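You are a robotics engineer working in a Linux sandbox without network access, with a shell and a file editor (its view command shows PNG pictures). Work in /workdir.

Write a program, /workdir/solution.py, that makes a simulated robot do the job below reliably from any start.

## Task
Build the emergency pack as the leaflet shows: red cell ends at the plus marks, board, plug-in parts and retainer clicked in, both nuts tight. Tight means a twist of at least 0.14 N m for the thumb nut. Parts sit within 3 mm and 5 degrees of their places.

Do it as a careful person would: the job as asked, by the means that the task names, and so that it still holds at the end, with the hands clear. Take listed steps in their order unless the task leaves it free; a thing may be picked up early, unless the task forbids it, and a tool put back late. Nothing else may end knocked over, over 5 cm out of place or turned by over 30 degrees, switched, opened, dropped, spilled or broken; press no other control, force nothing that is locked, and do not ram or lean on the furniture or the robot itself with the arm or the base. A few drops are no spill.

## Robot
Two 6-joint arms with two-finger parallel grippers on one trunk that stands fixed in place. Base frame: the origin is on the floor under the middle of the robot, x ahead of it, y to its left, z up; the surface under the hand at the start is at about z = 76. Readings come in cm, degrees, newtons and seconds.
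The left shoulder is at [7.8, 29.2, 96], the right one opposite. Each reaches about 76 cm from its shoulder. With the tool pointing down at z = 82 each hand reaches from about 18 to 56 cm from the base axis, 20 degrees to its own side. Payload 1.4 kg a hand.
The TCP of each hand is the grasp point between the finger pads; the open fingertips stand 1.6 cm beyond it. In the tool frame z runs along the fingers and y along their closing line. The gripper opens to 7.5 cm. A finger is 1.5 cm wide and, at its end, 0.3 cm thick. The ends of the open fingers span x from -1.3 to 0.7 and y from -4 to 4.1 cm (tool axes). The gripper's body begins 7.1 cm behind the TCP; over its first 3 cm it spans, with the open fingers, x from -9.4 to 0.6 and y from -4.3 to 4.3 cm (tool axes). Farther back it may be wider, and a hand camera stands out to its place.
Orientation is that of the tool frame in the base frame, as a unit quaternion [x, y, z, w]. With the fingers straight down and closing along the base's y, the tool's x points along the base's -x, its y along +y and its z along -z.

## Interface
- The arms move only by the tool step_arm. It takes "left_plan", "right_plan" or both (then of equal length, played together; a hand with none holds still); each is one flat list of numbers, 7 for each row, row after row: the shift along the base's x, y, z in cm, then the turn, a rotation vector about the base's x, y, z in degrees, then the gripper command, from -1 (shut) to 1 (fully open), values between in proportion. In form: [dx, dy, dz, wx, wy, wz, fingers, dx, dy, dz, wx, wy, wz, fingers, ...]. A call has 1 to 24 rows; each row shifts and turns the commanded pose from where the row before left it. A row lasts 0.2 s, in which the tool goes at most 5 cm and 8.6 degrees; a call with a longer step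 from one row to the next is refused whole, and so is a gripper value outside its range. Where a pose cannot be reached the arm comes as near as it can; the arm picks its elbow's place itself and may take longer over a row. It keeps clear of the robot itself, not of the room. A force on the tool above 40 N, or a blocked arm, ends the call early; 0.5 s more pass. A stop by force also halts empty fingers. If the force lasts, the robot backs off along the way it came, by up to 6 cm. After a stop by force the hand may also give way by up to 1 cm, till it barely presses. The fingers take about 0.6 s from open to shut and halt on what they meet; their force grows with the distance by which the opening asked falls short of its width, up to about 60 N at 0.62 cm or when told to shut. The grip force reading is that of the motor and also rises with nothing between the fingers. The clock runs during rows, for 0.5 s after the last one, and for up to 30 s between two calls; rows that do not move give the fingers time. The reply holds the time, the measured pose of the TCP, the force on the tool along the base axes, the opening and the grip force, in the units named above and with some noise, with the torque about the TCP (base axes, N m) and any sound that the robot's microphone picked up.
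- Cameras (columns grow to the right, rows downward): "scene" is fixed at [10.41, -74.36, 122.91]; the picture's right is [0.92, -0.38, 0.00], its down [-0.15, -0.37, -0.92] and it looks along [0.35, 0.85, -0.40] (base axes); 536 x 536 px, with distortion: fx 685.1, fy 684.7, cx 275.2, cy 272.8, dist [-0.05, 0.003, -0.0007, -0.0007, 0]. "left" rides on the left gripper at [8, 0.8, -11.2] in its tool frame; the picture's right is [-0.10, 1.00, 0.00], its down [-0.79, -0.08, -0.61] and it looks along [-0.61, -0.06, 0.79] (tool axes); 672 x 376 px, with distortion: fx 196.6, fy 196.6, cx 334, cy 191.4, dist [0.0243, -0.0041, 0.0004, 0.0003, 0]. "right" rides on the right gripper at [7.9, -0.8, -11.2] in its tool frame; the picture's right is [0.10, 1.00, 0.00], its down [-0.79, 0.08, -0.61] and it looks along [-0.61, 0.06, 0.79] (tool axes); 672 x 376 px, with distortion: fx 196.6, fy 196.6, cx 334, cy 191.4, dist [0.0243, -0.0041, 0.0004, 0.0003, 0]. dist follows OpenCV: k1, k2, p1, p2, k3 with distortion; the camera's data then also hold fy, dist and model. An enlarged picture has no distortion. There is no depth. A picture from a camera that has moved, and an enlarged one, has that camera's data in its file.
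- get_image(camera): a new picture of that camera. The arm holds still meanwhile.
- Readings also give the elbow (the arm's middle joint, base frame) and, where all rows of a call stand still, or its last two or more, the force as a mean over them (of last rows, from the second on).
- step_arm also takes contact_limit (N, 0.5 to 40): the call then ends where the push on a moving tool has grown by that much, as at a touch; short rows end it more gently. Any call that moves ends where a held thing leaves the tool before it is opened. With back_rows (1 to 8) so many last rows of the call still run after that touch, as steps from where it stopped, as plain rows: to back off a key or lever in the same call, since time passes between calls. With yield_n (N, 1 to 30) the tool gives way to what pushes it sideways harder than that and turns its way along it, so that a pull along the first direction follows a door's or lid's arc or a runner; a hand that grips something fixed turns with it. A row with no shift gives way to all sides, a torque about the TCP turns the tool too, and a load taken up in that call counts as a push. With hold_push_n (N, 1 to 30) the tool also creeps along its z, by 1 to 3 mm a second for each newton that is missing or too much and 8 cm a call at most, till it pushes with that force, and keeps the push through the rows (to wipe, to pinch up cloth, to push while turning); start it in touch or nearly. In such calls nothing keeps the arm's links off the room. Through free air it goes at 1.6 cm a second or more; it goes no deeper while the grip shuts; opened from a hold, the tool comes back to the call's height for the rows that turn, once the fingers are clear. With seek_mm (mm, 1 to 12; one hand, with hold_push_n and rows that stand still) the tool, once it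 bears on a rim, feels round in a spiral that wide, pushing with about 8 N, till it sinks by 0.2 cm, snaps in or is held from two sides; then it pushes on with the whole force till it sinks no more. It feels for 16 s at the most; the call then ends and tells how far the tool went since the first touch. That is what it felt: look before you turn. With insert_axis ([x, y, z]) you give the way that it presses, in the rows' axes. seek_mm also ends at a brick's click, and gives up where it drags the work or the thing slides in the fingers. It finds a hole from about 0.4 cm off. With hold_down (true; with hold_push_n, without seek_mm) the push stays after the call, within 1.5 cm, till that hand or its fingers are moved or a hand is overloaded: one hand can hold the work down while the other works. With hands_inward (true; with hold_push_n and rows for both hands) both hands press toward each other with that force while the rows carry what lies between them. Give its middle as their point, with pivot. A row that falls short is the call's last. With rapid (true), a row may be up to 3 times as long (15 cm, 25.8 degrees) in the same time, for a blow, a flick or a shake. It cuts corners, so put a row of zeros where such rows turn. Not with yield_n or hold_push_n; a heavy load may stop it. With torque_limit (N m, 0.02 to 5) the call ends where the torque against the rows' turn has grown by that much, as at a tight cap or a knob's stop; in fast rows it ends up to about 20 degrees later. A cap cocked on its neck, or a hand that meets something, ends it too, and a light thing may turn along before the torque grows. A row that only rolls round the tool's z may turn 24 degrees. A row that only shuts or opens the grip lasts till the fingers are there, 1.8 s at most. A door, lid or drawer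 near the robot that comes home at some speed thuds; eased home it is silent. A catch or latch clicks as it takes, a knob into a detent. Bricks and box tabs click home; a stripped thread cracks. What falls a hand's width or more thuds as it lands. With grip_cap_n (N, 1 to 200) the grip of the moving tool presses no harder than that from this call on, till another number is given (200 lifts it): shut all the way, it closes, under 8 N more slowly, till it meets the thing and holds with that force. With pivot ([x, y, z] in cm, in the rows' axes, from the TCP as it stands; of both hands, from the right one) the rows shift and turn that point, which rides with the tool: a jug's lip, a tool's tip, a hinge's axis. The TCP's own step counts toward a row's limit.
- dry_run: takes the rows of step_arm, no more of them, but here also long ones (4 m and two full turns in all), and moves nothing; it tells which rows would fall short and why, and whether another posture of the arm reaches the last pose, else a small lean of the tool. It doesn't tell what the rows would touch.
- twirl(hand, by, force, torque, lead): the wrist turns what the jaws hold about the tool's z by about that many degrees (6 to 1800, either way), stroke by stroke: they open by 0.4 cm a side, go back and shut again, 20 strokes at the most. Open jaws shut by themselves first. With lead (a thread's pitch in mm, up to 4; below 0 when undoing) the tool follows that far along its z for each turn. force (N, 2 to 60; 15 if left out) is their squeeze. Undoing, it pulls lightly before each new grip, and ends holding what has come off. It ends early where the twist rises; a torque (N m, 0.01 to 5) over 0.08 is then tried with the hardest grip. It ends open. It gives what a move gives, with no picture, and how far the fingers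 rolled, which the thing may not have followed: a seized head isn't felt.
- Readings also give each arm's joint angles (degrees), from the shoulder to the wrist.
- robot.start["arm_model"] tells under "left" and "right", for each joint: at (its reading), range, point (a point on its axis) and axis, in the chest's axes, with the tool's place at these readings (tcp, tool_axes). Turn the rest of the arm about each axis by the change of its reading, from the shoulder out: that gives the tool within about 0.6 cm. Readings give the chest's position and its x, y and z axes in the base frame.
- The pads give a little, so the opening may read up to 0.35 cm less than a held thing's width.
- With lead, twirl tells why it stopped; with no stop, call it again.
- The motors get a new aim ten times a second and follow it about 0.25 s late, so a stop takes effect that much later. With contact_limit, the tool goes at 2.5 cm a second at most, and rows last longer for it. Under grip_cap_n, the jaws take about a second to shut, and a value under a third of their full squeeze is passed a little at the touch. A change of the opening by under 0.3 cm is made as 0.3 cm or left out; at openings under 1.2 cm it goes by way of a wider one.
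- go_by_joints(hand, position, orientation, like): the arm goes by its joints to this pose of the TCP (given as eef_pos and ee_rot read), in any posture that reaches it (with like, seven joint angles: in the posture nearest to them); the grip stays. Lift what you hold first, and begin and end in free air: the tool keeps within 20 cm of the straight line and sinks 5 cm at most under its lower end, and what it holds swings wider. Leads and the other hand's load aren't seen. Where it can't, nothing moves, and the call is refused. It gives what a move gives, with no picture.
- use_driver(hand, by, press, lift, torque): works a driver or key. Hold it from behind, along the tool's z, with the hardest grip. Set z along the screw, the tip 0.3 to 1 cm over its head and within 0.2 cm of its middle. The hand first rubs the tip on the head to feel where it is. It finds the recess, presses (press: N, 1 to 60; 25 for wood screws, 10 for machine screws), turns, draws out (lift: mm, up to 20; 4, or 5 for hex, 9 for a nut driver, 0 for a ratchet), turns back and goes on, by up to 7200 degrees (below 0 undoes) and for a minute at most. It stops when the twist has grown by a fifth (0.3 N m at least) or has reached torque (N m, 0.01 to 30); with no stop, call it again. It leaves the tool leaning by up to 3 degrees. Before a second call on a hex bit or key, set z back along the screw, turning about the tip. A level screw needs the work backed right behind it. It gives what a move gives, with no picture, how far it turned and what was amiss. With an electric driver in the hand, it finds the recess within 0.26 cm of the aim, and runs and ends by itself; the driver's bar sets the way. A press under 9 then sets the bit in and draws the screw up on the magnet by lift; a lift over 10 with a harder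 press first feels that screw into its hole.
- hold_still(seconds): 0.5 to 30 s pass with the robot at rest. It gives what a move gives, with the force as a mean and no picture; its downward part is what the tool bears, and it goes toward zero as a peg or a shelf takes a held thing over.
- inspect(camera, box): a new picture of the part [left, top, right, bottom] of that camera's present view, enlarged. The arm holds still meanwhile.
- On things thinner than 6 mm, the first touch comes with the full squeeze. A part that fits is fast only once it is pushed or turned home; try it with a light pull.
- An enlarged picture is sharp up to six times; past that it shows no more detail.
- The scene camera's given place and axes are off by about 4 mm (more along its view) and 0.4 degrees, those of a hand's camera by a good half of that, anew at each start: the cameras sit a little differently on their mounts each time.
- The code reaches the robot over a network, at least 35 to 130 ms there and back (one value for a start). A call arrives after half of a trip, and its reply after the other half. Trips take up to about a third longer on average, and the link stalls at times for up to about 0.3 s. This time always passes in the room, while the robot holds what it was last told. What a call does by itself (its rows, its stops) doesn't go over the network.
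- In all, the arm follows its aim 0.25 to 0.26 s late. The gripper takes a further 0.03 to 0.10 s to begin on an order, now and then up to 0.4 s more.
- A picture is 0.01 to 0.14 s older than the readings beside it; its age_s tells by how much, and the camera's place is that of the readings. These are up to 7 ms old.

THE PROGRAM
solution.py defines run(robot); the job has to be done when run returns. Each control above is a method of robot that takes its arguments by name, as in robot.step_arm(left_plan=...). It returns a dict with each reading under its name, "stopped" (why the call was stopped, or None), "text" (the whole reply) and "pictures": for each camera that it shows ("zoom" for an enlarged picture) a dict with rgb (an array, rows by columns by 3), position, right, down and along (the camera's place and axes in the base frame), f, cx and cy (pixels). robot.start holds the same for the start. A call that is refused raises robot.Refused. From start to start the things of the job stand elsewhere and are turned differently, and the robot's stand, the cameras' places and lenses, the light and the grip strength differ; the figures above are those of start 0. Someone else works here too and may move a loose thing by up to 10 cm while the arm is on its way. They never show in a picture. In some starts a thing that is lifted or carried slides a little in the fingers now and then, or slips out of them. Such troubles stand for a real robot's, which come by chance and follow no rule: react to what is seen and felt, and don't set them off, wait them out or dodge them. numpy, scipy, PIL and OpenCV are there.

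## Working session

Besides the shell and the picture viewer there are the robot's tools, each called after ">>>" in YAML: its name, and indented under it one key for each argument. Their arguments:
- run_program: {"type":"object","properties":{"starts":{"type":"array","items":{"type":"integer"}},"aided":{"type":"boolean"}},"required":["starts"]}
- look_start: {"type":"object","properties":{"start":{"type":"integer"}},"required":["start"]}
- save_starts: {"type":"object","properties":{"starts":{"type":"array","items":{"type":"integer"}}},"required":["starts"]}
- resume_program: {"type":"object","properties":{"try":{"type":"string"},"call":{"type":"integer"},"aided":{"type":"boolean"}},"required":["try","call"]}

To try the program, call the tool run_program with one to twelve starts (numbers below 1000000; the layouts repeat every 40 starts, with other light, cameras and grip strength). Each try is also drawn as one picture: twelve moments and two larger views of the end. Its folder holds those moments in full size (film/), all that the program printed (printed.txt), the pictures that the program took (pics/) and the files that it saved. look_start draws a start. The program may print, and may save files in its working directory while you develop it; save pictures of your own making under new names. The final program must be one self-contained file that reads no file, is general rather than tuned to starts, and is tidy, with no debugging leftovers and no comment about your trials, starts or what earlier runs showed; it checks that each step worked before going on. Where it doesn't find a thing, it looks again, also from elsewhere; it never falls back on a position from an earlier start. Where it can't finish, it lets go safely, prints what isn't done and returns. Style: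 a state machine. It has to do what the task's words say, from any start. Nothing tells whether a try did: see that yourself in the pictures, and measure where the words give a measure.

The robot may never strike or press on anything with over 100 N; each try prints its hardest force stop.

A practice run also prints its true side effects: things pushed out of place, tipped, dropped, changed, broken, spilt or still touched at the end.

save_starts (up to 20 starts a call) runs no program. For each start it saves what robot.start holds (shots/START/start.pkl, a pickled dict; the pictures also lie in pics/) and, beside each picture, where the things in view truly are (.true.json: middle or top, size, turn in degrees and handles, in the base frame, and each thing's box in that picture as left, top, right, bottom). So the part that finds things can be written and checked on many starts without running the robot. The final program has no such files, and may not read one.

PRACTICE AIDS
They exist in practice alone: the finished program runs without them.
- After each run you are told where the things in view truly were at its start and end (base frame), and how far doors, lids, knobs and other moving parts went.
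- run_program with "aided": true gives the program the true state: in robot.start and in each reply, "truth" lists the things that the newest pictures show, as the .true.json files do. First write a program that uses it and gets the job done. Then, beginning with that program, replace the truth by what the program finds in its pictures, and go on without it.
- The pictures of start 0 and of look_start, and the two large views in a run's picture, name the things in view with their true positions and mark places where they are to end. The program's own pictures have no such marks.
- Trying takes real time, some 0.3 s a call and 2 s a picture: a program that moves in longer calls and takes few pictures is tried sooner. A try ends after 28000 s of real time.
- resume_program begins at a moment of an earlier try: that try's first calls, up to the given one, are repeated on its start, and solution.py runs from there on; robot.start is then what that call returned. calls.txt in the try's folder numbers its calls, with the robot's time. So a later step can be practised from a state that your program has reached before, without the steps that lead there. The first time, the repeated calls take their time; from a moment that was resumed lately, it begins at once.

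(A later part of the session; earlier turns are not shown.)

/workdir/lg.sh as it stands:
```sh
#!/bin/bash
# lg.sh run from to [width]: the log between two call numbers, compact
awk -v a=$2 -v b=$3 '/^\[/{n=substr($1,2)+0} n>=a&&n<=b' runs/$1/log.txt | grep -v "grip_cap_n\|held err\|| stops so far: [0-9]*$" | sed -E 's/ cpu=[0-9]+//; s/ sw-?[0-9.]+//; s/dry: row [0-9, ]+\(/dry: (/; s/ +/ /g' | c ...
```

View /workdir/tmp/m.png

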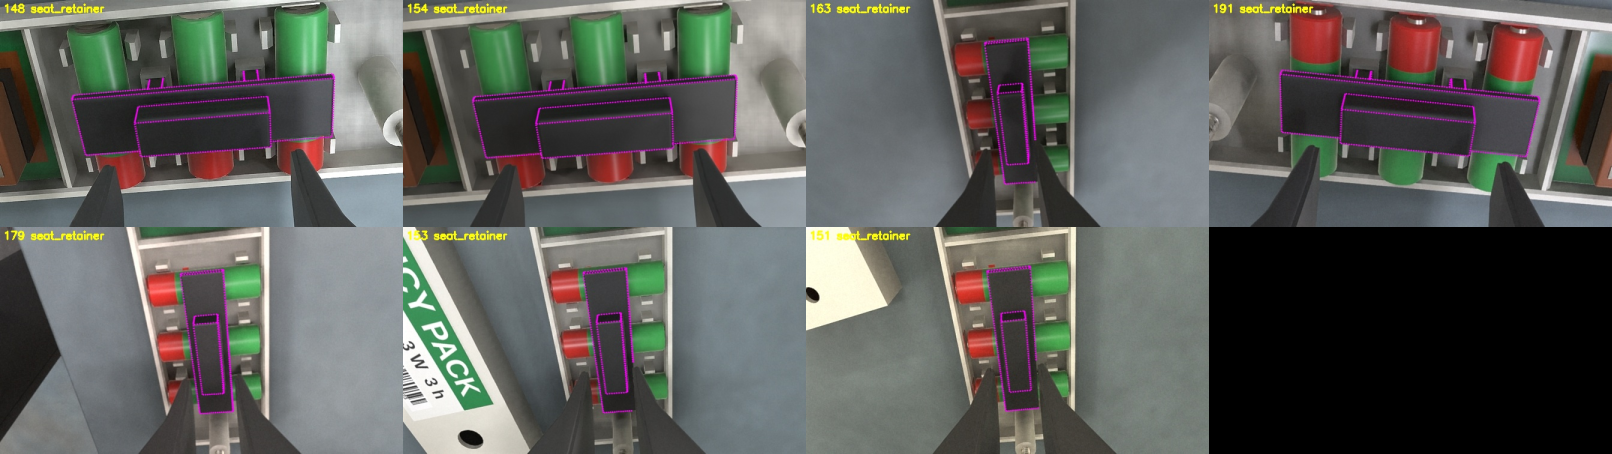

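View /workdir/tmp/m.png

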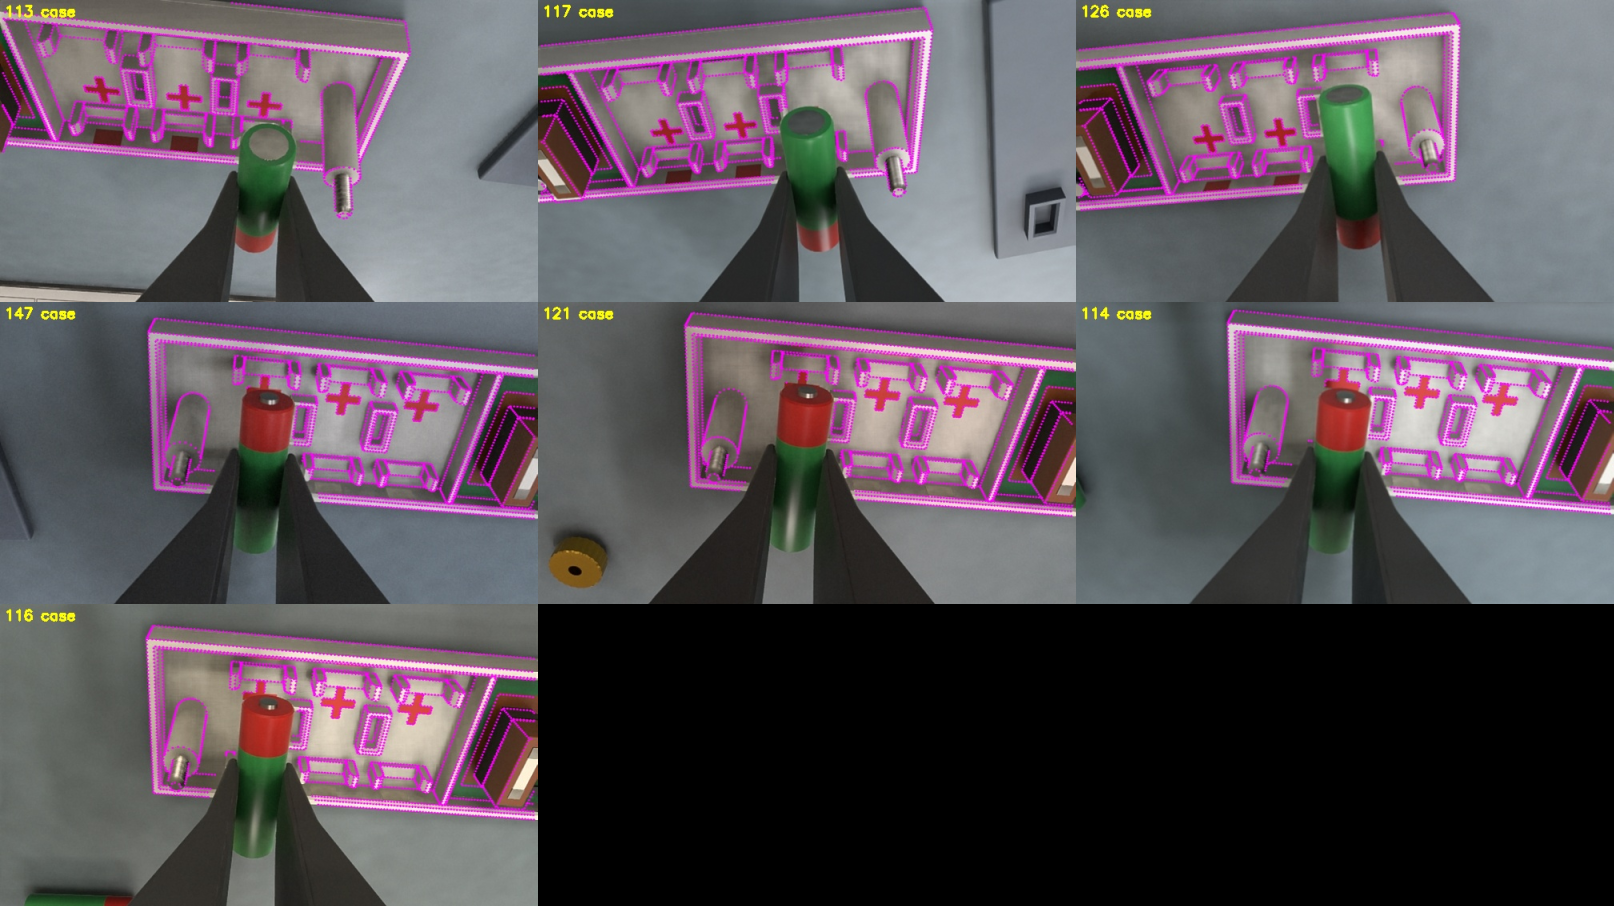

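```bash
cd /workdir && cat src/a_geometry.py src/e_arm.py
```

```text
import contextlib
import copy
import enum
import functools
import itertools
import math

import cv2
import numpy as np
from scipy import ndimage
from scipy.spatial import cKDTree
from scipy.spatial.transform import Rotation

# ---------------------------------------------------------------- geometry
# Lengths are in cm and angles in degrees. A pose is a 4 x 4 matrix.

TABLE_Z = 76.0
X, Y, Z = np.eye(3)


def unit(v):
    v = np.asarray(v, float)
    return v / max(np.linalg.norm(v), 1e-12)


def grid(*axes):
    return np.stack(np.meshgrid(*axes, indexing="ij"), -1).reshape(-1, len(axes)).astype(float)


def rot(vector):
    """Rotation matrix of a rotation vector."""
    return cv2.Rodrigues(np.radians(np.asarray(vector, float)))[0]


def rotvec(matrix):
    return np.degrees(Rotation.from_matrix(matrix[:3, :3]).as_rotvec())


def rx(a):
    c, s = math.cos(math.radians(a)), math.sin(math.radians(a))
    return np.array([[1, 0, 0], [0, c, -s], [0, s, c]])


def ry(a):
    c, s = math.cos(math.radians(a)), math.sin(math.radians(a))
    return np.array([[c, 0, s], [0, 1, 0], [-s, 0, c]])


def rz(a):
    c, s = math.cos(math.radians(a)), math.sin(math.radians(a))
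    return np.array([[c, -s, 0], [s, c, 0], [0, 0, 1]])


def pose(position=(0, 0, 0), rotation=None):
    T = np.eye(4)
    T[:3, 3] = position
    if rotation is not None:
        T[:3, :3] = rotation
    return T


def inv(T):
    return np.linalg.inv(T)


def apply(T, points):
    return np.asarray(points, float) @ T[:3, :3].T + T[:3, 3]


def shifted(T, by):
    return pose(T[:3, 3] + by, T[:3, :3])


def gap(A, B):
    """Shift and turn, in the outer axes, that take pose A to pose B."""
    return B[:3, 3] - A[:3, 3], rotvec(B[:3, :3] @ A[:3, :3].T)


def alike(A, B, shift, turn):
    return bool((np.linalg.norm(gap(A, B), axis=1) < [shift, turn]).all())


def wrap(angle):
    return (angle + 180.0) % 360.0 - 180.0


def heading(v):
    return math.degrees(math.atan2(v[1], v[0]))


def angle_between(a, b):
    return math.degrees(math.acos(np.clip(unit(a) @ unit(b), -1, 1)))


def tool_down(yaw=0.0, lean=0.0):
    """Tool axes with the camera behind the heading `yaw`; `lean` swings the fingers ahead."""
    return rz(yaw) @ ry(180.0 - lean)


# -------------------------------------------------------------- kinematics

SIDE = {"left": -1.0, "right": 1.0}
JOINT_LOW = np.array([-148.0, -88.0, 20.0, -88.0, 2.0, -118.0])
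JOINT_HIGH = np.array([173.0, 118.0, 175.0, 88.0, 178.0, 118.0])
SHOULDER_OUT, UPPER_ARM, WRIST_LINK = 2.0, 26.4, 7.4
FOREARM = np.array([-6.0, 0.0, 24.5])
WRIST_TO_TCP = np.array([4.45, 0.0, 16.6])


def arm_base(side):
    return np.array([6.0, -30.0 * SIDE[side], 96.0])


def arm_frames(side, q):
    """Places and axes of the six joints, and the pose of the tool."""
    s = SIDE[side]
    R1 = rz(s * q[0])
    R2, R3, R4 = (R1 @ ry(sum(q[1:k])) for k in (2, 3, 4))
    R5 = R4 @ rx(s * (q[4] - 90.0))
    R6 = R5 @ rz(s * q[5])
    p1 = arm_base(side)
    p2 = p1 + R1[:, 0] * SHOULDER_OUT
    p3 = p2 + R2[:, 2] * UPPER_ARM
    p4 = p3 + R3 @ FOREARM
    p5 = p4 + R4[:, 2] * WRIST_LINK
    points = np.array([p1, p2, p3, p4, p5, p5])
    axes = np.array([s * Z, R1[:, 1], R1[:, 1], R1[:, 1], s * R4[:, 0], s * R5[:, 2]])
    return points, axes, pose(p5 + R6 @ WRIST_TO_TCP, R6)


def forward(side, q):
    return arm_frames(side, q)[2]


def inverse(side, T):
    """Joint angles (elbow up) for one tool pose or an array of them; NaN beyond the arm's length."""
    s, R = SIDE[side], T[..., :3, :3]
    wrist = T[..., :3, 3] - R @ WRIST_TO_TCP - arm_base(side)
    radius, azimuth = np.hypot(wrist[..., 0], wrist[..., 1]), np.arctan2(wrist[..., 1], wrist[..., 0])
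    c, n = np.cos(azimuth)[..., None], np.sin(azimuth)[..., None]
    ahead, aside = c * R[..., 0, :] + n * R[..., 1, :], c * R[..., 1, :] - n * R[..., 0, :]
    swing = -np.arcsin(np.clip(aside[..., 2], -1, 1))
    pitch = np.arctan2(ahead[..., 2], R[..., 2, 2]) % (2 * math.pi)
    roll = np.arctan2(aside[..., 0], aside[..., 1])
    out = radius - SHOULDER_OUT - WRIST_LINK * np.sin(pitch)
    up = wrist[..., 2] - WRIST_LINK * np.cos(pitch)
    fore = np.linalg.norm(FOREARM)
    cosine = (out * out + up * up - UPPER_ARM ** 2 - fore ** 2) / (2 * UPPER_ARM * fore)
    bend = np.arccos(np.where(np.abs(cosine) <= 1, cosine, np.nan))
    q2 = np.arctan2(out, up) - np.arctan2(fore * np.sin(bend), UPPER_ARM + fore * np.cos(bend))
    q3 = bend - math.atan2(FOREARM[0], FOREARM[2])
    return np.degrees(np.stack([s * azimuth, q2, q3, pitch - q2 - q3, math.pi / 2 + s * swing, s * roll], -1))


def joint_room(side, T):
    """Degrees left to the nearest joint limit at a tool pose; negative where out of reach."""
    q = inverse(side, T)
    return np.nan_to_num(np.minimum(q - JOINT_LOW, JOINT_HIGH - q).min(-1), nan=-99.0)


def gravity_torques(side, q):
    """Rough torques (N m) that the arm's own weight puts on its joints."""
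    p, axes, T = arm_frames(side, q)
    centres = np.array([(p[1] + p[2]) / 2, (p[2] + p[3]) / 2, (p[3] + p[4]) / 2, apply(T, [-3, 0, -11])])
    weights = np.array([9.8, 7.8, 3.9, 6.9]) * (np.array([1, 2, 3, 5]) >= np.arange(6)[:, None])
    lever = (weights[:, :, None] * (centres - p[:, None])).sum(1) / 100
    return lever[:, 0] * axes[:, 1] - lever[:, 1] * axes[:, 0]


def camera_mount(side):
    """The drawn pose of a hand's camera (x right, y down, z ahead) in its tool frame."""
    return pose([7.95, -0.77 * SIDE[side], -11.22], rz(-5.6 * SIDE[side]) @ ry(-37.7) @ rz(90))


# -------------------------------------------------------------------- arms

class Trouble(Exception):
    """A step did not work out."""


class OutOfSight(Trouble):
    """No hand's camera can be brought to show a place."""


PLAY = np.array([0.1, 0.0, 0.0, 0.0, 0.08, 0.0])
RUN_UP = 6 * PLAY
FULL_OPENING = 7.5
FIRM, GENTLE = 200.0, 15.0   # caps on the grip (N): none for pushing and turning, and that for carrying small parts
SEATED = 0.35                # a part that is no higher than this above its seat has found it


class Kinematics:
    """What lies between an arm's readings and its true pose."""

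    # Six each: the joints' offsets, their sag under load, the camera's seat, and the arm's (shift, tilt, reach).
    USUAL = np.array([0, 0, 0, 0, 0, 0, 0, 0.03, 0.08, 0.7, 0.3, 0, 0, 0, 0, 0, 0, 0, 0, 0, 0, 0, -0.4, 0.3])
    SPREAD = np.array([1, 1.5, 1.5, 2.5, 2.5, 4, 1e-3, 0.06, 0.12, 0.35, 0.7, 1e-3,
                       0.02, 0.04, 0.08, 0.2, 0.2, 0.2, 0.5, 0.4, 0.3, 0.4, 0.6, 0.25])

    def __init__(self, side):
        self.side, self.seat, self.errors = side, camera_mount(side), self.USUAL.copy()

    @property
    def mount(self):
        return nudge(self.seat, self.errors[12:18])

    def outward(self, q):
        return rz(SIDE[self.side] * q[0])[:, 0]

    def base(self, q):
        """How the whole arm is displaced in a posture."""
        at = pose(arm_base(self.side))
        return nudge(at, np.append(self.errors[18:23], 0)) @ shifted(inv(at), self.errors[23] * self.outward(q))

    def drift(self, q, play):
        return self.errors[:6] + self.errors[6:12] * gravity_torques(self.side, q) - play

    def tool(self, q, play):
        return self.base(q) @ forward(self.side, q + self.drift(q, play))

    def reading(self, T, play):
        """The joint readings at which the tool truly has pose T."""
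        q = inverse(self.side, shifted(T, 0.1 * (arm_base(self.side) - T[:3, 3])))
        for _ in range(3):
            q = inverse(self.side, inv(self.base(q)) @ T) - self.drift(q, play)
        return q


class Arm:
    """One arm with its hand and camera. Poses given to it and by it are true ones."""

    def __init__(self, robot, side):
        self.robot, self.side = robot, side
        self.kinematics = Kinematics(side)
        self.q, self.play = None, np.zeros(6)
        self.clicks = 0          # how many it has heard
        self.note(robot.start)
        self.grip = self.opening
        self.cap = FIRM
        self.load = None         # the thing in the hand
        self.load_width = 0.0
        self.table_colour = None
        lens = robot.start["pictures"][side]
        self.focus, self.image_centre = float(lens["f"]), np.array([lens["cx"], lens["cy"]], float)
        self.image_size = np.array(lens["rgb"].shape[1::-1], float)

    def note(self, reply):
        self.read = pose(reply[self.side + "_eef_pos"], Rotation.from_quat(reply[self.side + "_ee_rot"]).as_matrix())
        q, coarse = inverse(self.side, self.read), np.delete(reply[self.side + "_joint angles"], 2)
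        q = q if np.abs(q - coarse).max() < 1 else coarse
        if self.q is not None:
            self.play = np.clip(self.play + q - self.q, -PLAY, PLAY)
        self.q = q
        self.opening = reply[self.side + "_opening"]
        self.force = np.array(reply.get(self.side + "_mean force", reply[self.side + "_force"]))
        self.twist = reply[self.side + "_ft_torque"][2]
        self.clicks += any(sound in reply.get("text", "") for sound in ("heard: snap", "heard: click"))
        return reply

    def call(self, control, **arguments):
        try:
            return getattr(self.robot, control)(**arguments)
        except self.robot.Refused as refusal:
            raise Trouble(f"the robot refused: {refusal}") from refusal

    @property
    def pose(self):
        return self.kinematics.tool(self.q, self.play)

    @property
    def camera(self):
        return self.pose @ self.kinematics.mount

    @property
    def command(self):
        return float(np.clip(2 * self.grip / FULL_OPENING - 1, -1, 1))

    def reading_for(self, T):
        q = self.kinematics.reading(T, self.play)
        if np.isnan(q).any():
            raise Trouble("a pose lies out of reach")
        change = q - self.q
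        return q + np.where(np.abs(change) > 0.3 * PLAY, np.sign(change) * PLAY - self.play, 0)

    def rows(self, rows, **options):
        """Play rows of shift and turn with the present grip."""
        for first in range(0, len(rows), 24):
            plan = [float(v) for row in rows[first:first + 24] for v in (*row, self.command)]
            reply = self.note(self.call("step_arm", **{self.side + "_plan": plan}, **options))
            if reply["stopped"]:
                raise Trouble(f"the {self.side} arm was {reply['stopped']}")

    def way(self, angles, step=4.0, turn=8.0):
        """The poses, at most `step` and `turn` apart, on the way through these joint readings."""
        poses, q = [self.read], self.q
        for goal in angles:
            probes = [forward(self.side, q + (goal - q) * f) for f in np.linspace(0, 1, 9)]
            lengths = np.linalg.norm([gap(a, b) for a, b in zip(probes, probes[1:])], axis=2)
            count = max(1, math.ceil(8 * (lengths / [step, turn]).max()))
            poses += [forward(self.side, q + (goal - q) * k / count) for k in range(1, count + 1)]
            q = goal
        return poses

    def can_follow(self, poses):
        """Whether the robot expects to get through these poses."""
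        poses = [poses[k] for k in np.linspace(0, len(poses) - 1, min(len(poses), 25)).round().astype(int)]
        plan = [float(v) for a, b in zip(poses, poses[1:]) for v in (*np.concatenate(gap(a, b)), self.command)]
        try:
            reply = self.robot.dry_run(**{self.side + "_plan": plan})
        except self.robot.Refused:
            return False
        return not any("fall short" in key for key in reply)

    def follow(self, poses):
        self.rows([np.concatenate(gap(a, b)) for a, b in zip(poses, poses[1:])])

    def line(self, T, step=1.5, turn=6.0):
        """Go straight to a pose."""
        shift, twist = gap(self.read, forward(self.side, self.reading_for(T)))
        count = max(1, math.ceil(np.linalg.norm(shift) / step), math.ceil(np.linalg.norm(twist) / turn))
        self.rows([np.append(shift, twist) / count] * count)

    def arrive(self, T, route):
        """Go by some joint readings to a pose, at last slowly and always from the side that settles the play."""
        self.follow(self.way(route + [self.reading_for(T) - RUN_UP], *((4.0, 8.0) if self.load is None else (3.0, 6.0))))
        if np.linalg.norm(gap(self.pose, T)[0]) > 2.5:
            raise Trouble(f"the {self.side} arm did not get there")
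        self.line(T, 0.2, 0.3)

    def shift(self, by):
        self.rows([np.append(by, np.zeros(3))])

    def settle(self, T, within=0.05, tries=5):
        """Go straight to a pose and take up what the soft joints leave over."""
        for _ in range(tries):
            shift, twist = gap(self.pose, T)
            if np.linalg.norm(shift) > 0.4 or np.linalg.norm(twist) > 8 * within:
                self.line(T)
            elif np.linalg.norm(shift * [1, 1, 0.3]) > within:
                self.shift(0.6 * shift)

    def descend(self, T, step=0.25, force=4.0):
        """Go down to a pose step by step; tells whether something stopped the hand with this force."""
        free, lag, push = self.force[2], 0.0, 0.0
        while self.pose[2, 3] > T[2, 3] + 0.06 and not (lag > 0.2 and push > force or lag > 4):
            left = T[:3, 3] - self.pose[:3, 3]
            move = np.append(0.5 * left[:2] * (push < 3), max(left[2], -step))
            self.shift(move)
            lag += self.pose[2, 3] - T[2, 3] + left[2] - move[2]
            push = self.force[2] - free
        stopped = lag > 0.2 and push > force or lag > 4
        give = max(lag, 0.2) / max(push, 4)
        for _ in range(4):
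            if self.force[2] - free > 3 and lag > 0.15:
                self.shift(Z * give * (self.force[2] - free - 1))
        return stopped

    def push(self, z, entry, most):
        """Push down for the tool to get to height z, gently while above `entry`; it ends at a click."""
        free, clicks = self.force[2], self.clicks
        for _ in range(50):
            left, force = self.pose[2, 3] - z, self.force[2] - free
            if self.clicks > clicks or force > np.interp(left, [SEATED, entry], [most, min(most, 8)]) or left < -0.7:
                break
            self.shift(-Z * (0.25 if force > 12 else 0.15))
        return self.force[2] - free

    def ease(self, force):
        """Take back a push of this force."""
        free = self.force[2] - force
        for _ in range(8):
            if self.force[2] - free > 2.5:
                self.shift(Z * (self.force[2] - free) / 25)

    def fingers(self, opening, cap=FIRM):
        options = {} if cap == self.cap else {"grip_cap_n": cap}
        self.grip, self.cap = opening, cap
        self.rows([np.zeros(6)], **options)

    def rest(self, seconds=0.5):
        return self.note(self.call("hold_still", seconds=seconds))

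    def picture(self, box):
        """An enlarged picture of a part of the hand camera's view."""
        reply = self.call("inspect", camera=self.side, box=[int(round(v)) for v in box])
        view = View(reply["pictures"]["zoom"], self.camera)
        view.posture, view.table, view.own_screens = (self.side, self.q, self.play), self.table_colour, 2
        tool = inv(self.kinematics.mount)
        view.screens = [(fingers_shape(self.opening), tool, 0.08), (GRIPPER_BODY, tool, 0.2)]
        return view

    def look(self, points, margin=0.5, most=6.0):
        """A picture, enlarged as far as it still shows these points."""
        seen = apply(inv(self.camera), np.reshape(points, (-1, 3)))
        depth = np.maximum(seen[:, 2:], 3.0)
        pixels, pad = seen[:, :2] / depth * self.focus + self.image_centre, margin / depth * self.focus
        low, high = np.clip([(pixels - pad).min(0), (pixels + pad).max(0)], 0, self.image_size)
        size = self.image_size * np.clip(((high - low) / self.image_size).max(), 1 / most, 1)
        corner = np.clip((low + high - size) / 2, 0, self.image_size - size)
        return self.picture([*corner, *(corner + size)])
```

```bash
cd /workdir && ./lg.sh 036_start29 1655 1694 170 | tail -30; ls runs/036_start29; head -5 runs/036_start29/calls.txt; ls runs/036_start29/.link | head; grep -n "smooth" src/*.py dev*.py hooks.py
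```

```text
[1657] t=2756 SCREW nut 2
 212 onstud s0.71 moved [-0.01 0.12 -0.01] [ 0.2 0.4 -0. ]
 hand off [ 0. -0.17 0.12] level 0.13
 stroke [0.31] base 0.06 True 
[1670] t=2775 CHECK nut 2
 213 case s0.51 moved [ 0.15 -0.03 -0.02] [-0.7 -0.3 -0.8]
 TROUBLE the case is not where it was
[1672] t=2776 RECOVER nut 2
[1676] t=2785 CHOOSE nut 2
[1676] t=2785 LOCATE nut 2
 examine [45.54 7.13 78.47] ['case']
 view 214 case 0.86 s0.86 a0.33 d0 | case 0.38 s0.38 a0.40 d180 | case 0.26 s0.26 a0.60 d3 | case 0.22 s0.22 a-0.16 d160
 view 215 case 0.79 s0.72 a0.45 d0
 found case [45.53 7.32 78.48] up [-0. -0. 1.] yaw x/y 88 178 
[1690] t=2812 LOCATE nut 2
[1690] t=2812 CHOOSE nut 2
[1690] t=2812 FINISH nut 2
END calls 1694 t=2823 real=4522
calls.txt
dbg
film
film.png
log.txt
pics
printed.txt
solution.py
st
1 0.2 s dry_run
2 2.4 s step_arm
3 4.0 s step_arm
4 4.8 s step_arm
5 4.9 s inspect
src/d_vision.py:19:        self.smooth = cv2.GaussianBlur(self.rgb.astype(np.float32), (0, 0), 0.8)
src/d_vision.py:66:        red, green, blue = np.log((self.smooth + 8) / np.float32(self.table + 8)).transpose(2, 0, 1)
src/d_vision.py:72:        found = cv2.remap(self.smooth, grid, None, cv2.INTER_LINEAR, borderMode=cv2.BORDER_REPLICATE)
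src/d_vision.py:78:        level = self.smooth.mean(2) + 25.0
src/d_vision.py:79:        gx, gy = (cv2.Sobel(self.smooth, cv2.CV_32F, *d, ksize=3) / 8 for d in ((1, 0), (0, 1)))
src/i_colours.py:35:        return np.maximum(white, ramp(view.smooth.min(2), 205, 225))
src/i_colours.py:119:    glaring = view.smooth.min(2) > 218
dev.py:36:    d=dict(self.__dict__); d.pop('smooth'); return d
dev.py:38:    self.__dict__.update(d); self.smooth=cv2.GaussianBlur(self.rgb.astype(np.float32),(0,0),0.8)ls: cannot access 'runs/036_start29/.link': No such file or directory
```

```bash
cd /workdir && cat src/g_planning.py && sed -n 120,214p src/f_parts.py
```

```text
# ---------------------------------------------------------------- planning

CHART_LOW, CHART_CELLS, CHART_STEP = np.array([0.0, -75.0]), (1000, 1500), 0.1
TRUNK_X, TRUNK_Y = 15.0, 45.0
NEVER = 1e6
TRANSFER_COST = 3.0
MOST_LEAN, SURE_RADIUS = 57.0, 65.0


def chart_cells(points):
    cells = ((points[..., :2] - CHART_LOW) / CHART_STEP + 0.5).astype(np.int32)
    return np.clip(cells[..., 0], 0, CHART_CELLS[0] - 1), np.clip(cells[..., 1], 0, CHART_CELLS[1] - 1)


def paint(chart, points, value):
    """Fill the outline of some points on a chart of the table."""
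    fill(chart, (points[:, 1::-1] - CHART_LOW[::-1]) / CHART_STEP, value)


class Ground:
    """The heights of all that stands on the table, and the free room between."""

    def __init__(self, solids, table, reserved=None):
        self.heights = np.full(CHART_CELLS, TABLE_Z, np.float32)
        for corners in sorted(solids, key=lambda c: c[:, 2].max()):
            paint(self.heights, corners, corners[:, 2].max())
        paint(self.heights, rectangle(0, TRUNK_X, -TRUNK_Y, TRUNK_Y, 0), 130.0)
        self.near, self.wide = (cv2.dilate(self.heights, np.ones((k, k), np.uint8)) for k in (7, 21))
        self.table, self.reserved = table, reserved

    def room(self):
        free = np.uint8((self.heights <= TABLE_Z) & self.table)
        if self.reserved is not None:
            paint(free, self.reserved, 0)
        return cv2.distanceTransform(free, cv2.DIST_L2, 5) * CHART_STEP

    def from_edge(self):
        return cv2.distanceTransform(np.uint8(self.table), cv2.DIST_L2, 5) * CHART_STEP

    @staticmethod
    def above(chart, points):
        """The least height of each set of points over a chart."""
        return (points[..., 2] - chart[chart_cells(points)]).min(-1)

    def hand_cost(self, tools, widths, spare=0.22):
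        """What speaks against each of these tool poses for a grip: NEVER where the hand would touch."""
        costs = np.zeros(len(tools))
        for first in range(0, len(tools), 4000):
            part = slice(first, first + 4000)
            T = tools[part].astype(np.float32)
            body = carried(T, BODY_POINTS.astype(np.float32))
            over = self.above(self.wide, body)
            tight = self.above(self.heights, carried(T, place_fingers(widths[part], spare + 0.05).astype(np.float32)))
            loose = self.above(self.near, carried(T, place_fingers(widths[part], spare + 0.3).astype(np.float32)))
            hidden = self.above(self.near, carried(T, LINE_OF_SIGHT.astype(np.float32))) < 0.1
            costs[part] = (NEVER * ((tight < 0.07) | (over < 0.4)) + 1.5 * (loose < 0.07) + np.maximum(1.2 - over, 0)
                           + 2.5 * hidden + 0.3 * np.maximum(21 - np.minimum(body[..., 0].min(1), T[:, 0, 3] - 2), 0))
        return costs


def reach_cost(arm, ground, tools):
    """What speaks against each of these tool poses for an arm: NEVER where it can't get there and back up."""
    raised = tools.copy()
    raised[:, 2, 3] += 2.5
    room = np.full(len(tools), 99.0)
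    for T in (raised, tools):
        q = inverse(arm.side, T) - arm.kinematics.errors[:6]
        room = np.minimum(room, np.nan_to_num(np.minimum(q - JOINT_LOW, JOINT_HIGH - q).min(-1), nan=-99.0))
    azimuth, pitch = np.radians(np.nan_to_num([SIDE[arm.side] * q[:, 0], q[:, 1:4].sum(1)]))
    axis = np.column_stack([np.cos(pitch) * np.cos(azimuth), np.cos(pitch) * np.sin(azimuth), -np.sin(pitch)])
    motor = carried(tools, -WRIST_TO_TCP[None]) - axis[:, None] * np.array([[0], [4.5], [9]]) - 4 * Z
    swing, _, elbow = np.nan_to_num(q[:, :3]).T
    cramped = (np.maximum([(16 - room) / 10, (swing - 55) / 7, (48 - elbow) / 18], 0) ** 2).sum(0)
    return NEVER * ((room < 2.5) | (ground.above(ground.wide, motor) < 0.5)) + cramped


def grip_costs(arms, ground, tools, widths, most_lean=MOST_LEAN):
    """The cost of each tool pose for each arm."""
    lean = np.degrees(np.arccos(np.clip(-tools[:, 2, 2], -1, 1)))
    costs = np.full((len(arms), len(tools)), NEVER)
    tried = np.flatnonzero((lean < most_lean) & (np.abs(tools[:, 2, 1]) < 0.45))
    reach = np.array([reach_cost(arm, ground, tools[tried]) for arm in arms])
    reached = reach.min(0) < NEVER
    tried = tried[reached]
    costs[:, tried] = (reach[:, reached] + ground.hand_cost(tools[tried], widths[tried])
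                       + 1.5 * (lean[tried] / most_lean) ** 4 + 0.01 * lean[tried] + 4 * np.abs(tools[tried, 2, 1]))
    return costs


def radius_cost(side, places, best=38.0):
    radius = np.linalg.norm(places[..., :2] - arm_base(side)[:2], axis=-1)
    return (np.maximum(radius - best, 0) / 5) ** 2 + (np.maximum(28 - radius, 0) / 4) ** 2


def free_places(thing, ground):
    """Poses in which a thing could be put down, for either arm or for both, and their costs."""
    kind, spots = thing.kind, grid(np.arange(22, 62, 2.0), np.arange(-56, 57, 2.0))
    left, right = (radius_cost(side, spots) for side in SIDE)
    detour = 0.02 * np.linalg.norm(spots - thing.middle[:2], axis=1) + 0.4 * np.maximum(27 - spots[:, 0], 0)
    detour += 0.2 * np.maximum(12 - ground.from_edge[chart_cells(spots)], 0)
    poses, costs = [], []
    for rest, yaw in itertools.product(kind.rests, range(0, 360, 30)):
        R = rz(yaw) @ rest
        room = ground.room[chart_cells(spots[:, None] + ((kind.hull - kind.centre) @ R.T)[:, :2])].min(1)
        cost = NEVER * (room < 1.2) + 0.25 * np.maximum(7 - room, 0) + np.maximum(2.5 - room, 0) + detour
        chosen = set()
        for reach in (left, right, 0.5 * (left + right)):
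            best = (cost + reach).argmin()
            chosen |= {best, (cost + reach + NEVER * (np.linalg.norm(spots - spots[best], axis=1) < 9)).argmin()}
        poses += [kind.lying(R, spots[k]) for k in chosen if cost[k] < NEVER]
        costs += [0.5 * cost[k] for k in chosen if cost[k] < NEVER]
    return np.array(poses).reshape(-1, 4, 4), np.array(costs)


WORK_SPOTS = np.array([[x, 0, 0] for x in (-POST_X, CELL_XS[0], CELL_XS[2], -1.4, 2.2, 6.4, 10.4, POST_X)])
WORK_RADIUS = 47.5


def work_cost(poses, slack):
    """How awkward it is to work on the case at each of these poses; NEVER where a seat is out of reach.

    Each post has to be in reach of the arm on its side, since the other one holds the pack for the nut.
    """
    spots = carried(poses, WORK_SPOTS)
    radii = [np.linalg.norm(spots[..., :2] - arm_base(side)[:2], axis=-1) for side in SIDE]
    leftmost, every = np.where(poses[:, 1, 0] > 0, -1, 0), np.arange(len(poses))
    farthest = np.max([np.min(radii, 0).max(1), radii[0][every, leftmost], radii[1][every, -1 - leftmost]], 0)
    cost = np.min([radius_cost(side, spots, 40.0) for side in SIDE], 0) + 0.4 * np.maximum(28 - spots[..., 0], 0)
    return 2 * cost.mean(1) + NEVER * (farthest > WORK_RADIUS + slack)


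def find_workplace(case, ground, movable):
    """The best pose for the case on this ground, if need be in the place of some movable things."""
    spots, best = grid(np.arange(24, 54, 1.5), np.arange(-45, 46, 1.5), [TABLE_Z]), (NEVER, None)
    outline = case.kind.hull[case.kind.hull[:, 2] == 0]
    for yaw in range(0, 360, 10):
        poses = np.tile(pose(rotation=rz(yaw)), (len(spots), 1, 1))
        poses[:, :3, 3] = spots
        room = ground.room[chart_cells(carried(poses, outline))].min(1)
        cost = work_cost(poses, -0.7) + NEVER * (room < 1.2) + 0.3 * np.maximum(4 - room, 0)
        cost += 0.03 * np.linalg.norm(spots - case.pose[:3, 3], axis=1) + abs(wrap(yaw - heading(case.pose[:, 0]))) / 40
        for thing in movable:
            room = distance_from_case(poses, thing)
            cost += 2 * TRANSFER_COST * (room < CASE_ROOM + 0.5) + 0.3 * np.clip(5 - room, 0, 3)
        best = min(best, (cost.min(), poses[cost.argmin()]), key=lambda item: item[0])
    return best[1]


CASE_ROOM = 1.7


def distance_from_case(poses, thing):
    """How far a thing lies from the case at each of these poses."""
    points = (apply(thing.pose, thing.kind.hull) - poses[:, None, :3, 3]) @ poses[:, :3, :2]
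    return np.linalg.norm(np.maximum(np.abs(points) - KINDS["case"].corners.max(0)[:2], 0), axis=2).min(1)


class Plan:
    """The cheapest way to bring a thing to one of its goals, if need be by putting it down in between."""

    def __init__(self, thing, shape, arms, ground):
        self.thing, self.arms, self.ground = thing, arms, ground
        self.grasps, self.widths, self.grasp_costs = thing.kind.shaped(shape).grasps()
        self.places, self.values = free_places(thing, ground)
        self.between = self.costs(self.places)
        self.to_go = (self.between + self.values[:, None, None]).min(0, initial=NEVER)
        self.goals, self.goal_lean, self.goal_arms = np.empty((0, 4, 4)), 0.0, []

    def aim_at(self, goals, lean, arms):
        """Set the goals, for some arms and with the tool leaning that much at most; else any free place will do."""
        self.goals, self.goal_lean, self.goal_arms = np.array(goals), lean, arms
        self.to_go = self.costs(self.goals, lean).min(0) + [[NEVER * (arm not in arms)] for arm in self.arms]
        place_costs = self.values + TRANSFER_COST
        for _ in range(3):
            self.values = place_costs + (self.between + self.to_go + self.grasp_costs).min((1, 2), initial=NEVER)
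            self.to_go = np.minimum(self.to_go, (self.between + self.values[:, None, None]).min(0, initial=NEVER))

    def costs(self, places, most_lean=MOST_LEAN):
        """Costs by place, arm and grasp."""
        tools = (places[:, None] @ self.grasps).reshape(-1, 4, 4)
        costs = grip_costs(self.arms, self.ground, tools, np.tile(self.widths, len(places)), most_lean)
        return costs.reshape(len(self.arms), len(places), len(self.grasps)).transpose(1, 0, 2)

    def ranked(self, costs, tools, widths):
        """The choices whose costs, given by arm and tool pose, allow them, best first: cost, arm, pose and width."""
        order = zip(*np.unravel_index(np.argsort(costs, axis=None), costs.shape))
        return [(costs[a, k], self.arms[a], tools[k], widths[k]) for a, k in order if costs[a, k] < 0.1 * NEVER]

    def picks(self):
        """Ways to pick the thing up where it lies."""
        here = self.thing.kind.squared(self.thing.pose)
        return self.ranked(self.costs(here[None])[0] + self.grasp_costs + self.to_go, here @ self.grasps, self.widths)

    def far(self):
        """Whether the thing is small and lies where a hand that reaches it has no sure grip."""
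        radius = min(np.linalg.norm((self.thing.middle - arm_base(side))[:2]) for side in SIDE)
        return self.thing.kind.radius < SMALL and radius > SURE_RADIUS

    def handy_shift(self):
        """A shift over free ground that brings the thing well into reach; None if there is none."""
        hull = apply(self.thing.pose, self.thing.kind.hull)
        shifts = np.array([length * rz(way)[:, 0] for length, way in grid((3, 5, 8), range(0, 360, 15))])
        swept = hull + shifts[:, None, None] * np.linspace(0.25, 1, 4)[:, None, None]
        costs = np.min([radius_cost(side, self.thing.middle + shifts) for side in SIDE], 0)
        costs += np.maximum(24 - hull[:, 0].min() - shifts[:, 0], 0) + 0.1 * np.linalg.norm(shifts, axis=1)
        costs += NEVER * (self.ground.above(self.ground.near, swept).min(1) < -0.3)
        return shifts[costs.argmin()] if costs.min() < NEVER else None

    def drags(self, ground, shift):
        """Like the picks, but with the hand rolled aside, for dragging a large thing; `ground` includes it."""
        rolls = np.array([pose(PINCH, rx(roll)) @ pose(-PINCH) for roll in (-12, 12)])
        tools = (self.thing.pose @ self.grasps @ rolls[:, None]).reshape(-1, 4, 4)
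        widths = np.tile(np.minimum(self.widths + 1.0, FULL_OPENING - 0.6), len(rolls))
        costs = grip_costs(self.arms, ground, tools, widths) + np.tile(self.grasp_costs, len(rolls))
        costs += 0.2 * grip_costs(self.arms, self.ground, pose(shift + 0.3 * Z) @ tools, widths)
        return self.ranked(costs, tools, widths)

    def rakes(self, shift):
        """Like the picks, but with the shut fingertips on the table behind a small thing that they are to draw."""
        way, middle = unit(shift), np.append(self.thing.middle[:2], TABLE_Z + 0.7)
        rim = ((middle - apply(self.thing.pose, self.thing.kind.corners)) @ way).max()
        choices = grid((1.3, 0.9, 0.5, 0.1), (-20, -10, 0, 10, 20), range(0, 61, 5), (-90, 0, 90))
        tools = np.array([pose(middle - (rim + beyond) * way, tool_down(heading(-way) + yaw, lean) @ rz(roll))
                          for beyond, yaw, lean, roll in choices]) @ pose(-PINCH - 0.25 * Z)
        widths = np.zeros(len(tools))
        costs = self.ground.hand_cost(tools, widths, 0) + np.abs(choices) @ [-5, 0.05, 0.03, -0.01]
        costs = costs + [sum(reach_cost(arm, self.ground, pose(by) @ tools) for by in (-0.3 * way, shift))
                         for arm in self.arms]
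        return self.ranked(costs, tools, widths)

    def destinations(self, arm):
        """Where to take the thing as it sits in this hand, best first: cost, pose, and whether it is a goal."""
        kind, held = self.thing.kind, self.thing.in_hand
        endwise = kind.spin is not None and abs(held[1, :3] @ kind.spin[0]) > 0.7
        level = self.places @ inv(kind.squared(held, X if endwise else Y)) @ held
        options = [(self.goals, NEVER * (arm not in self.goal_arms), True), (level, self.values, False)]
        for pitch in (-5, 5) * (kind.radius < SMALL):
            tipped = inv(held) @ pose(PINCH, ry(pitch)) @ pose(-PINCH) @ held
            options.append((level @ tipped, self.values + 2.0, False))
        found = []
        for places, values, final in options:
            tools = pose((0.12 if final and self.thing.host else 0.3) * Z) @ places @ inv(held)
            lean = self.goal_lean + 5 if final else MOST_LEAN + 3
            costs = grip_costs([arm], self.ground, tools, np.full(len(tools), arm.opening), lean)[0] + values
            if final and kind.name == "nut":
                costs += 0.02 * (SIDE[arm.side] * inverse(arm.side, tools)[:, 5] + 180) - 1.2 * (costs < NEVER)
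            found += [(cost, place, final) for cost, place in zip(costs, places) if cost < NEVER]
        return sorted(found, key=lambda item: item[0])


def hand_points(arm):
    """Points all over a hand and what it holds, in the tool frame."""
    points = [BODY_POINTS, place_fingers(max(arm.opening, arm.grip), 0)[::3]]
    if arm.load is not None:
        points.append(apply(arm.load.in_hand, arm.load.kind.hull))
    return np.vstack(points)


def raised_reading(arm, T, height):
    """Joint readings for a pose raised by `height`, or for the nearest that the arm can take."""
    inward = np.append(unit(arm_base(arm.side)[:2] - T[:2, 3]), 0)
    low = high = np.clip(np.nan_to_num(arm.kinematics.reading(T, arm.play)), JOINT_LOW + 1, JOINT_HIGH - 1)
    for back in np.arange(0, 20, 0.5):
        q = arm.kinematics.reading(shifted(T, height * Z + back * inward), arm.play)
        if not np.isnan(q).any() and q[2] > JOINT_LOW[2] + min(1 + height, 12):
            return np.clip(q, np.minimum(JOINT_LOW + 4, low), np.maximum(JOINT_HIGH - 4, high))
    raise Trouble("a pose lies out of reach")


def find_route(arm, ground, goal):
    """Joint readings that lead up, across and down to a tool pose, clear of all on the table."""
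    points = hand_points(arm)
    start = arm.pose
    least = [max(1.2 - ground.above(ground.wide, apply(T, points)), 0) for T in (start, goal)]
    for extra in (0, 1.5, 3, 5, 8, 11, 15):
        level = max(start[2, 3] + least[0], goal[2, 3] + least[1]) if extra > 3 else 0
        legs = []
        for T, need in zip((start, goal), least):
            height = min(max(need, level - T[2, 3]) + extra, 22.0)
            legs.append([raised_reading(arm, T, h) for h in np.linspace(0, height, 1 + math.ceil(height / 2.5))])
        first, last = legs[0][-1], legs[1][-1]
        for corner in ([], [np.append(first[0], last[1:])], [np.append(last[0], first[1:])]):
            stops = [first] + corner + [last]
            tools = np.array([arm.kinematics.tool(q, arm.play) for a, b in zip(stops, stops[1:])
                              for q in np.linspace(a, b, 3 + int(np.abs(b - a).max() / 1.5))])
            if ground.above(ground.wide, carried(tools, points)).min() > 1.0:
                yield legs[0][1:] + corner + legs[1][:0:-1]
                       ((0, 0, 1.35), X, 2 * half_x + 0.4, (0.0, 0.3), 0.0), ((0, 0, 1.0), Z, 2.0, (0.0, 0.3), 1.0)]
            kinds.append(Kind(name, [level] + wide, [narrow[0], on_head], (0, 180), None, pinches))
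    pinches = [((0, 0, 2.5), X, 3.6, (0.0, 0.15, 0.3), 0.0), ((0, 0, 2.5), Y, 1.04, (0.3,), 0.0),
               ((0, 0, 0.85), X, 3.2, (0.0, 0.35), 0.5), ((0, 0, 2.29), Z, 1.22, (0.3,), 1.5)]
    kinds.append(Kind("retainer", [level, rx(91.5), rx(-91.5)], [on_head, rx(108)], (0, 180), None, pinches))
    pinches = [((0, 0, 0), X, 2 * CELL_RADIUS, depths, cost) for depths, cost in (((0.25,), 0.0), ((0.08,), 1.5))]
    pinches.append(((0, 0, 0), Y, 5.0, (0.15, 0.4), 1.0))
    kinds.append(Kind("cell", [level], [], (0,), (Y, X), pinches))
    pinches = [((0, 0, 0.8), axis, 2.16, (0.2, 0.5), 0.0) for axis in around] + [((0, 0, 0.65), Z, 1.3, (0.4,), 1.0)]
    kinds.append(Kind("nut", [level, wide[0]], [on_head], range(0, 360, 30), (Z, Y), pinches))
    pinches = [((-0.8, 0, 1.5), axis, 2.2, (0.1, 0.4, 0.8), 0.0) for axis in (X, Y)]
    kinds.append(Kind("board", [level], pinches=pinches))
    pinches = [((x, 0, 1.5), Y, 5.8, (0.3, 0.9), 0.15 * abs(x)) for x in (-8, -5.5, -2.5, 0, 4, 8)]
    kinds.append(Kind("cover", [level], pinches=pinches, cues=(-14, *LABEL_ENDS, 14)))
    pinches = [((x, 0, 0.7), Y, 5.8, (0.0, 0.35), 0.1 * abs(x)) for x in range(-8, 9, 4)]
    pinches += [((k * POST_X, 0, 2.8), axis, 1.1, (0.5,), 2.0) for k in (-1, 1) for axis in around]
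    kinds.append(Kind("case", [level], pinches=pinches))
    return {kind.name: kind for kind in kinds}


KINDS = all_kinds()
FIXTURES = ("rest", "block")
SMALL = 6.0                  # all but the case, the cover, the board and the fixtures have a radius below this


class Thing:
    """A thing on the bench. A part has a seat: its pose, when fitted, in the frame of its host."""

    def __init__(self, name, kind, host=None, seat=None):
        self.name, self.kind = name, KINDS[kind]
        self.host, self.seat = host, seat
        self.seen = None         # its pose when last seen loose; None while it is lost
        self.last = None         # where it was when it got lost
        self.missing = False     # whether the search for it was given up
        self.fitted = False
        self.fast = False        # whether it has clicked in or is tight
        self.in_hand = None      # its pose in the tool frame while it is held
        self.gripped = None      # and that pose as it followed from the grip
        self.level = None        # the height of its foot, once it is on a stud

    @property
    def pose(self):
        return self.seen if not self.fitted else None if self.host.pose is None else self.home

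    @property
    def held(self):
        return self.host.held if self.fitted else self.in_hand is not None

    @property
    def done(self):
        return self.fitted and (self.fast or self.kind.name != "nut")

    def lose(self, place=None):
        """Note that it is not where it was thought to be; a fitted part is lost with its host."""
        if self.fitted:
            return self.host.lose()
        self.last = self.middle if place is None else np.append(place[:2], TABLE_Z + 1)
        self.seen = self.in_hand = None

    def unfit(self):
        """Note that it is not in its seat after all."""
        self.seen, self.fitted = self.home, False
        self.lose()

    def swap(self, twin):
        """Trade places with a loose thing of the same kind."""
        self.seen, twin.seen = twin.seen, self.seen
        self.missing, twin.missing = twin.missing, self.missing

    def move(self, T):
        """Note a new pose; a fitted part takes its host along."""
        if self.fitted:
            self.host.move(T @ inv(self.seat))
        else:
            self.seen = T

    @property
    def middle(self):
        return apply(self.pose, self.kind.centre)

    @property
    def home(self):
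        return self.host.pose @ self.seat


def all_things():
    """The case, its parts in the leaflet's order, and the fixtures."""
    case = Thing("case", "case")
    board = Thing("board", "board", case, pose([BOARD_X, 0, BOARD_Z]))
    things = [case, board] + [Thing(name, name, board, pose([x, 0, 0.3])) for name, (x, _, _) in PLUGS.items()]
    things += [Thing(f"cell {k + 1}", "cell", case, pose([x, 0, 0.4 + CELL_RADIUS])) for k, x in enumerate(CELL_XS)]
    things += [Thing("retainer", "retainer", case, pose([CELL_BAY_X, 0, 0.2])),
               Thing("cover", "cover", case, pose([0, 0, 1.3]))]
    things += [Thing(f"nut {k + 1}", "nut", case, pose([x, 0, COVER_TOP])) for k, x in enumerate((POST_X, -POST_X))]
    return {thing.name: thing for thing in things + [Thing("rest", "rest"), Thing("block", "block")]}
```

```bash
cd /workdir && awk 'length>120{print FILENAME":"FNR": "length}' src/*.py; cat > tmp/unused.py <<'E'
import ast,re,collections
src=open('sol.py').read(); t=ast.parse(src)
names=collections.Counter()
for n in ast.walk(t):
    if isinstance(n,ast.Name) and isinstance(n.ctx,ast.Load): names[n.id]+=1
    if isinstance(n,ast.Attribute) and isinstance(n.ctx,ast.Load): names[n.attr]+=1
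for n in ast.walk(t):
    if isinstance(n,(ast.FunctionDef,ast.ClassDef)) and not names[n.name]: print('def',n.name)
    if isinstance(n,ast.Name) and isinstance(n.ctx,ast.Store) and not names[n.id] and n.id!='_': print('name',n.id,n.lineno)
    if isinstance(n,ast.Attribute) and isinstance(n.ctx,ast.Store) and not names[n.attr]: print('attr',n.attr,n.lineno)
    if isinstance(n,ast.FunctionDef):
        used={m.id for m in ast.walk(n) if isinstance(m,ast.Name) and isinstance(m.ctx,ast.Load)}
        for a in n.args.args:
            if a.arg not in used and a.arg!='self': print('arg',n.name,a.arg)
        for m in ast.walk(n):
            if isinstance(m,ast.Name) and isinstance(m.ctx,ast.Store) and m.id not in used and m.id!='_': print('local',n.name,m.id)
for n in t.body:
    if isinstance(n,(ast.Import,ast.ImportFrom)):
        for a in n.names:
            if not names[a.asname or a.name]: print('import',a.name)
E
python3 tmp/unused.py; grep -n "#" sol.py | grep -v "^[0-9]*:# ---" | sed 's/ \+#/ #/' | cut -c1-150 | awk -F'#' '{print $2}' | tr '\n' '|' | cut -c1-6000
```

```text
src/e_arm.py:153: 121
src/h_calibration.py:24: 121
src/j_bench.py:32: 121
src/j_bench.py:74: 121
def joint_room
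def run
def __init__
def __init__
def __init__
def __init__
def __init__
def __init__
def __init__
def __init__
def __init__
def __init__
def __init__
def __init__
def __init__
def __init__
local calibrate sights
def __init__
def locate
def choose
def carry
def insert
def check
def thread
def screw
def recover
def give_up
def finish
 Lengths are in cm and angles in degrees. A pose is a 4 x 4 matrix.| start, end, the normals of both faces, whether it is one of a round side, and its fillet| corners and bounding planes| above this height a spin about z makes no difference to it| The case's origin is the middle of its underside; its +x end takes the board.| Plug-in parts: place along the board, half sizes of the plug.| Sections of a finger in the tool frame: z, back x, front x, inner and outer y beyond half the opening.| shapes in front of the scene: (shape, pose in the camera's frame, margin)| how many of them belong to the hand| the arm's side, joint readings and play| the table's colour as this camera shows it| a longer shape fits only where its few cross edges agree as well| caps on the grip (N): none for pushing and turning, and that for carrying small parts| a part that is no higher than this above its seat has found it| Six each: the joints' offsets, their sag under load, the camera's seat, and the arm's (shift, tilt, reach).| how many it has heard| the thing in the hand| rotations in which it may be put down| and in which it may be found| of a round thing: its axis, and one across it| point, closing axis, width, depths, cost| x of its cross edges, where the hand's camera has to see one| of its foot| all but the case, the cover, the board and the fixtures have a radius below this| its pose when last seen loose; None while it is lost| where it was when it got lost| whether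 the search for it was given up| whether it has clicked in or is tight| its pose in the tool frame while it is held| and that pose as it followed from the grip| the height of its foot, once it is on a stud| and the share of their edges that has to show| name: pose| (view, name): pose in the camera's frame, weights| Hue, its tolerance, and the least saturation.| above each one's foot| For the left arm: where the tool goes to view the table, its heading and its lean. The right one mirrors them.| whether both hands are at the pack; else one is parked while the other moves| the share of a thing's edges that has to show| How high above its seat a part begins to enter, and from how high the seat shows under it.| the height of a nut from which all of its stud shows| how high the tool is above the foot of the nut that it turns| how far a nut is pulled to try its thread| the twist (N m) to which a nut is tightened, well above the 0.14 that it needs| a cell is let go about this far above its seat, to keep the fingers off the sockets| look the table over| find the arms' errors| find the things whose places are not known| decide what to move next, and how| a thing that lies too far or too near to be picked up| on the table: out of the way, or for another grip| the other hand holds the pack down for a nut| a part that stands in its seat but has not clicked| start a nut on its stud| one stroke of the wrist| look at the part just fitted| get the hands out of a step that failed| a held thing with which there is no way on| pictures of the table as it is now| rounds of the present search| whether the held thing has to be put down| tool poses of the picks since the last part was fitted| at the present seat| troubles since the last pick| at the present nut|
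```

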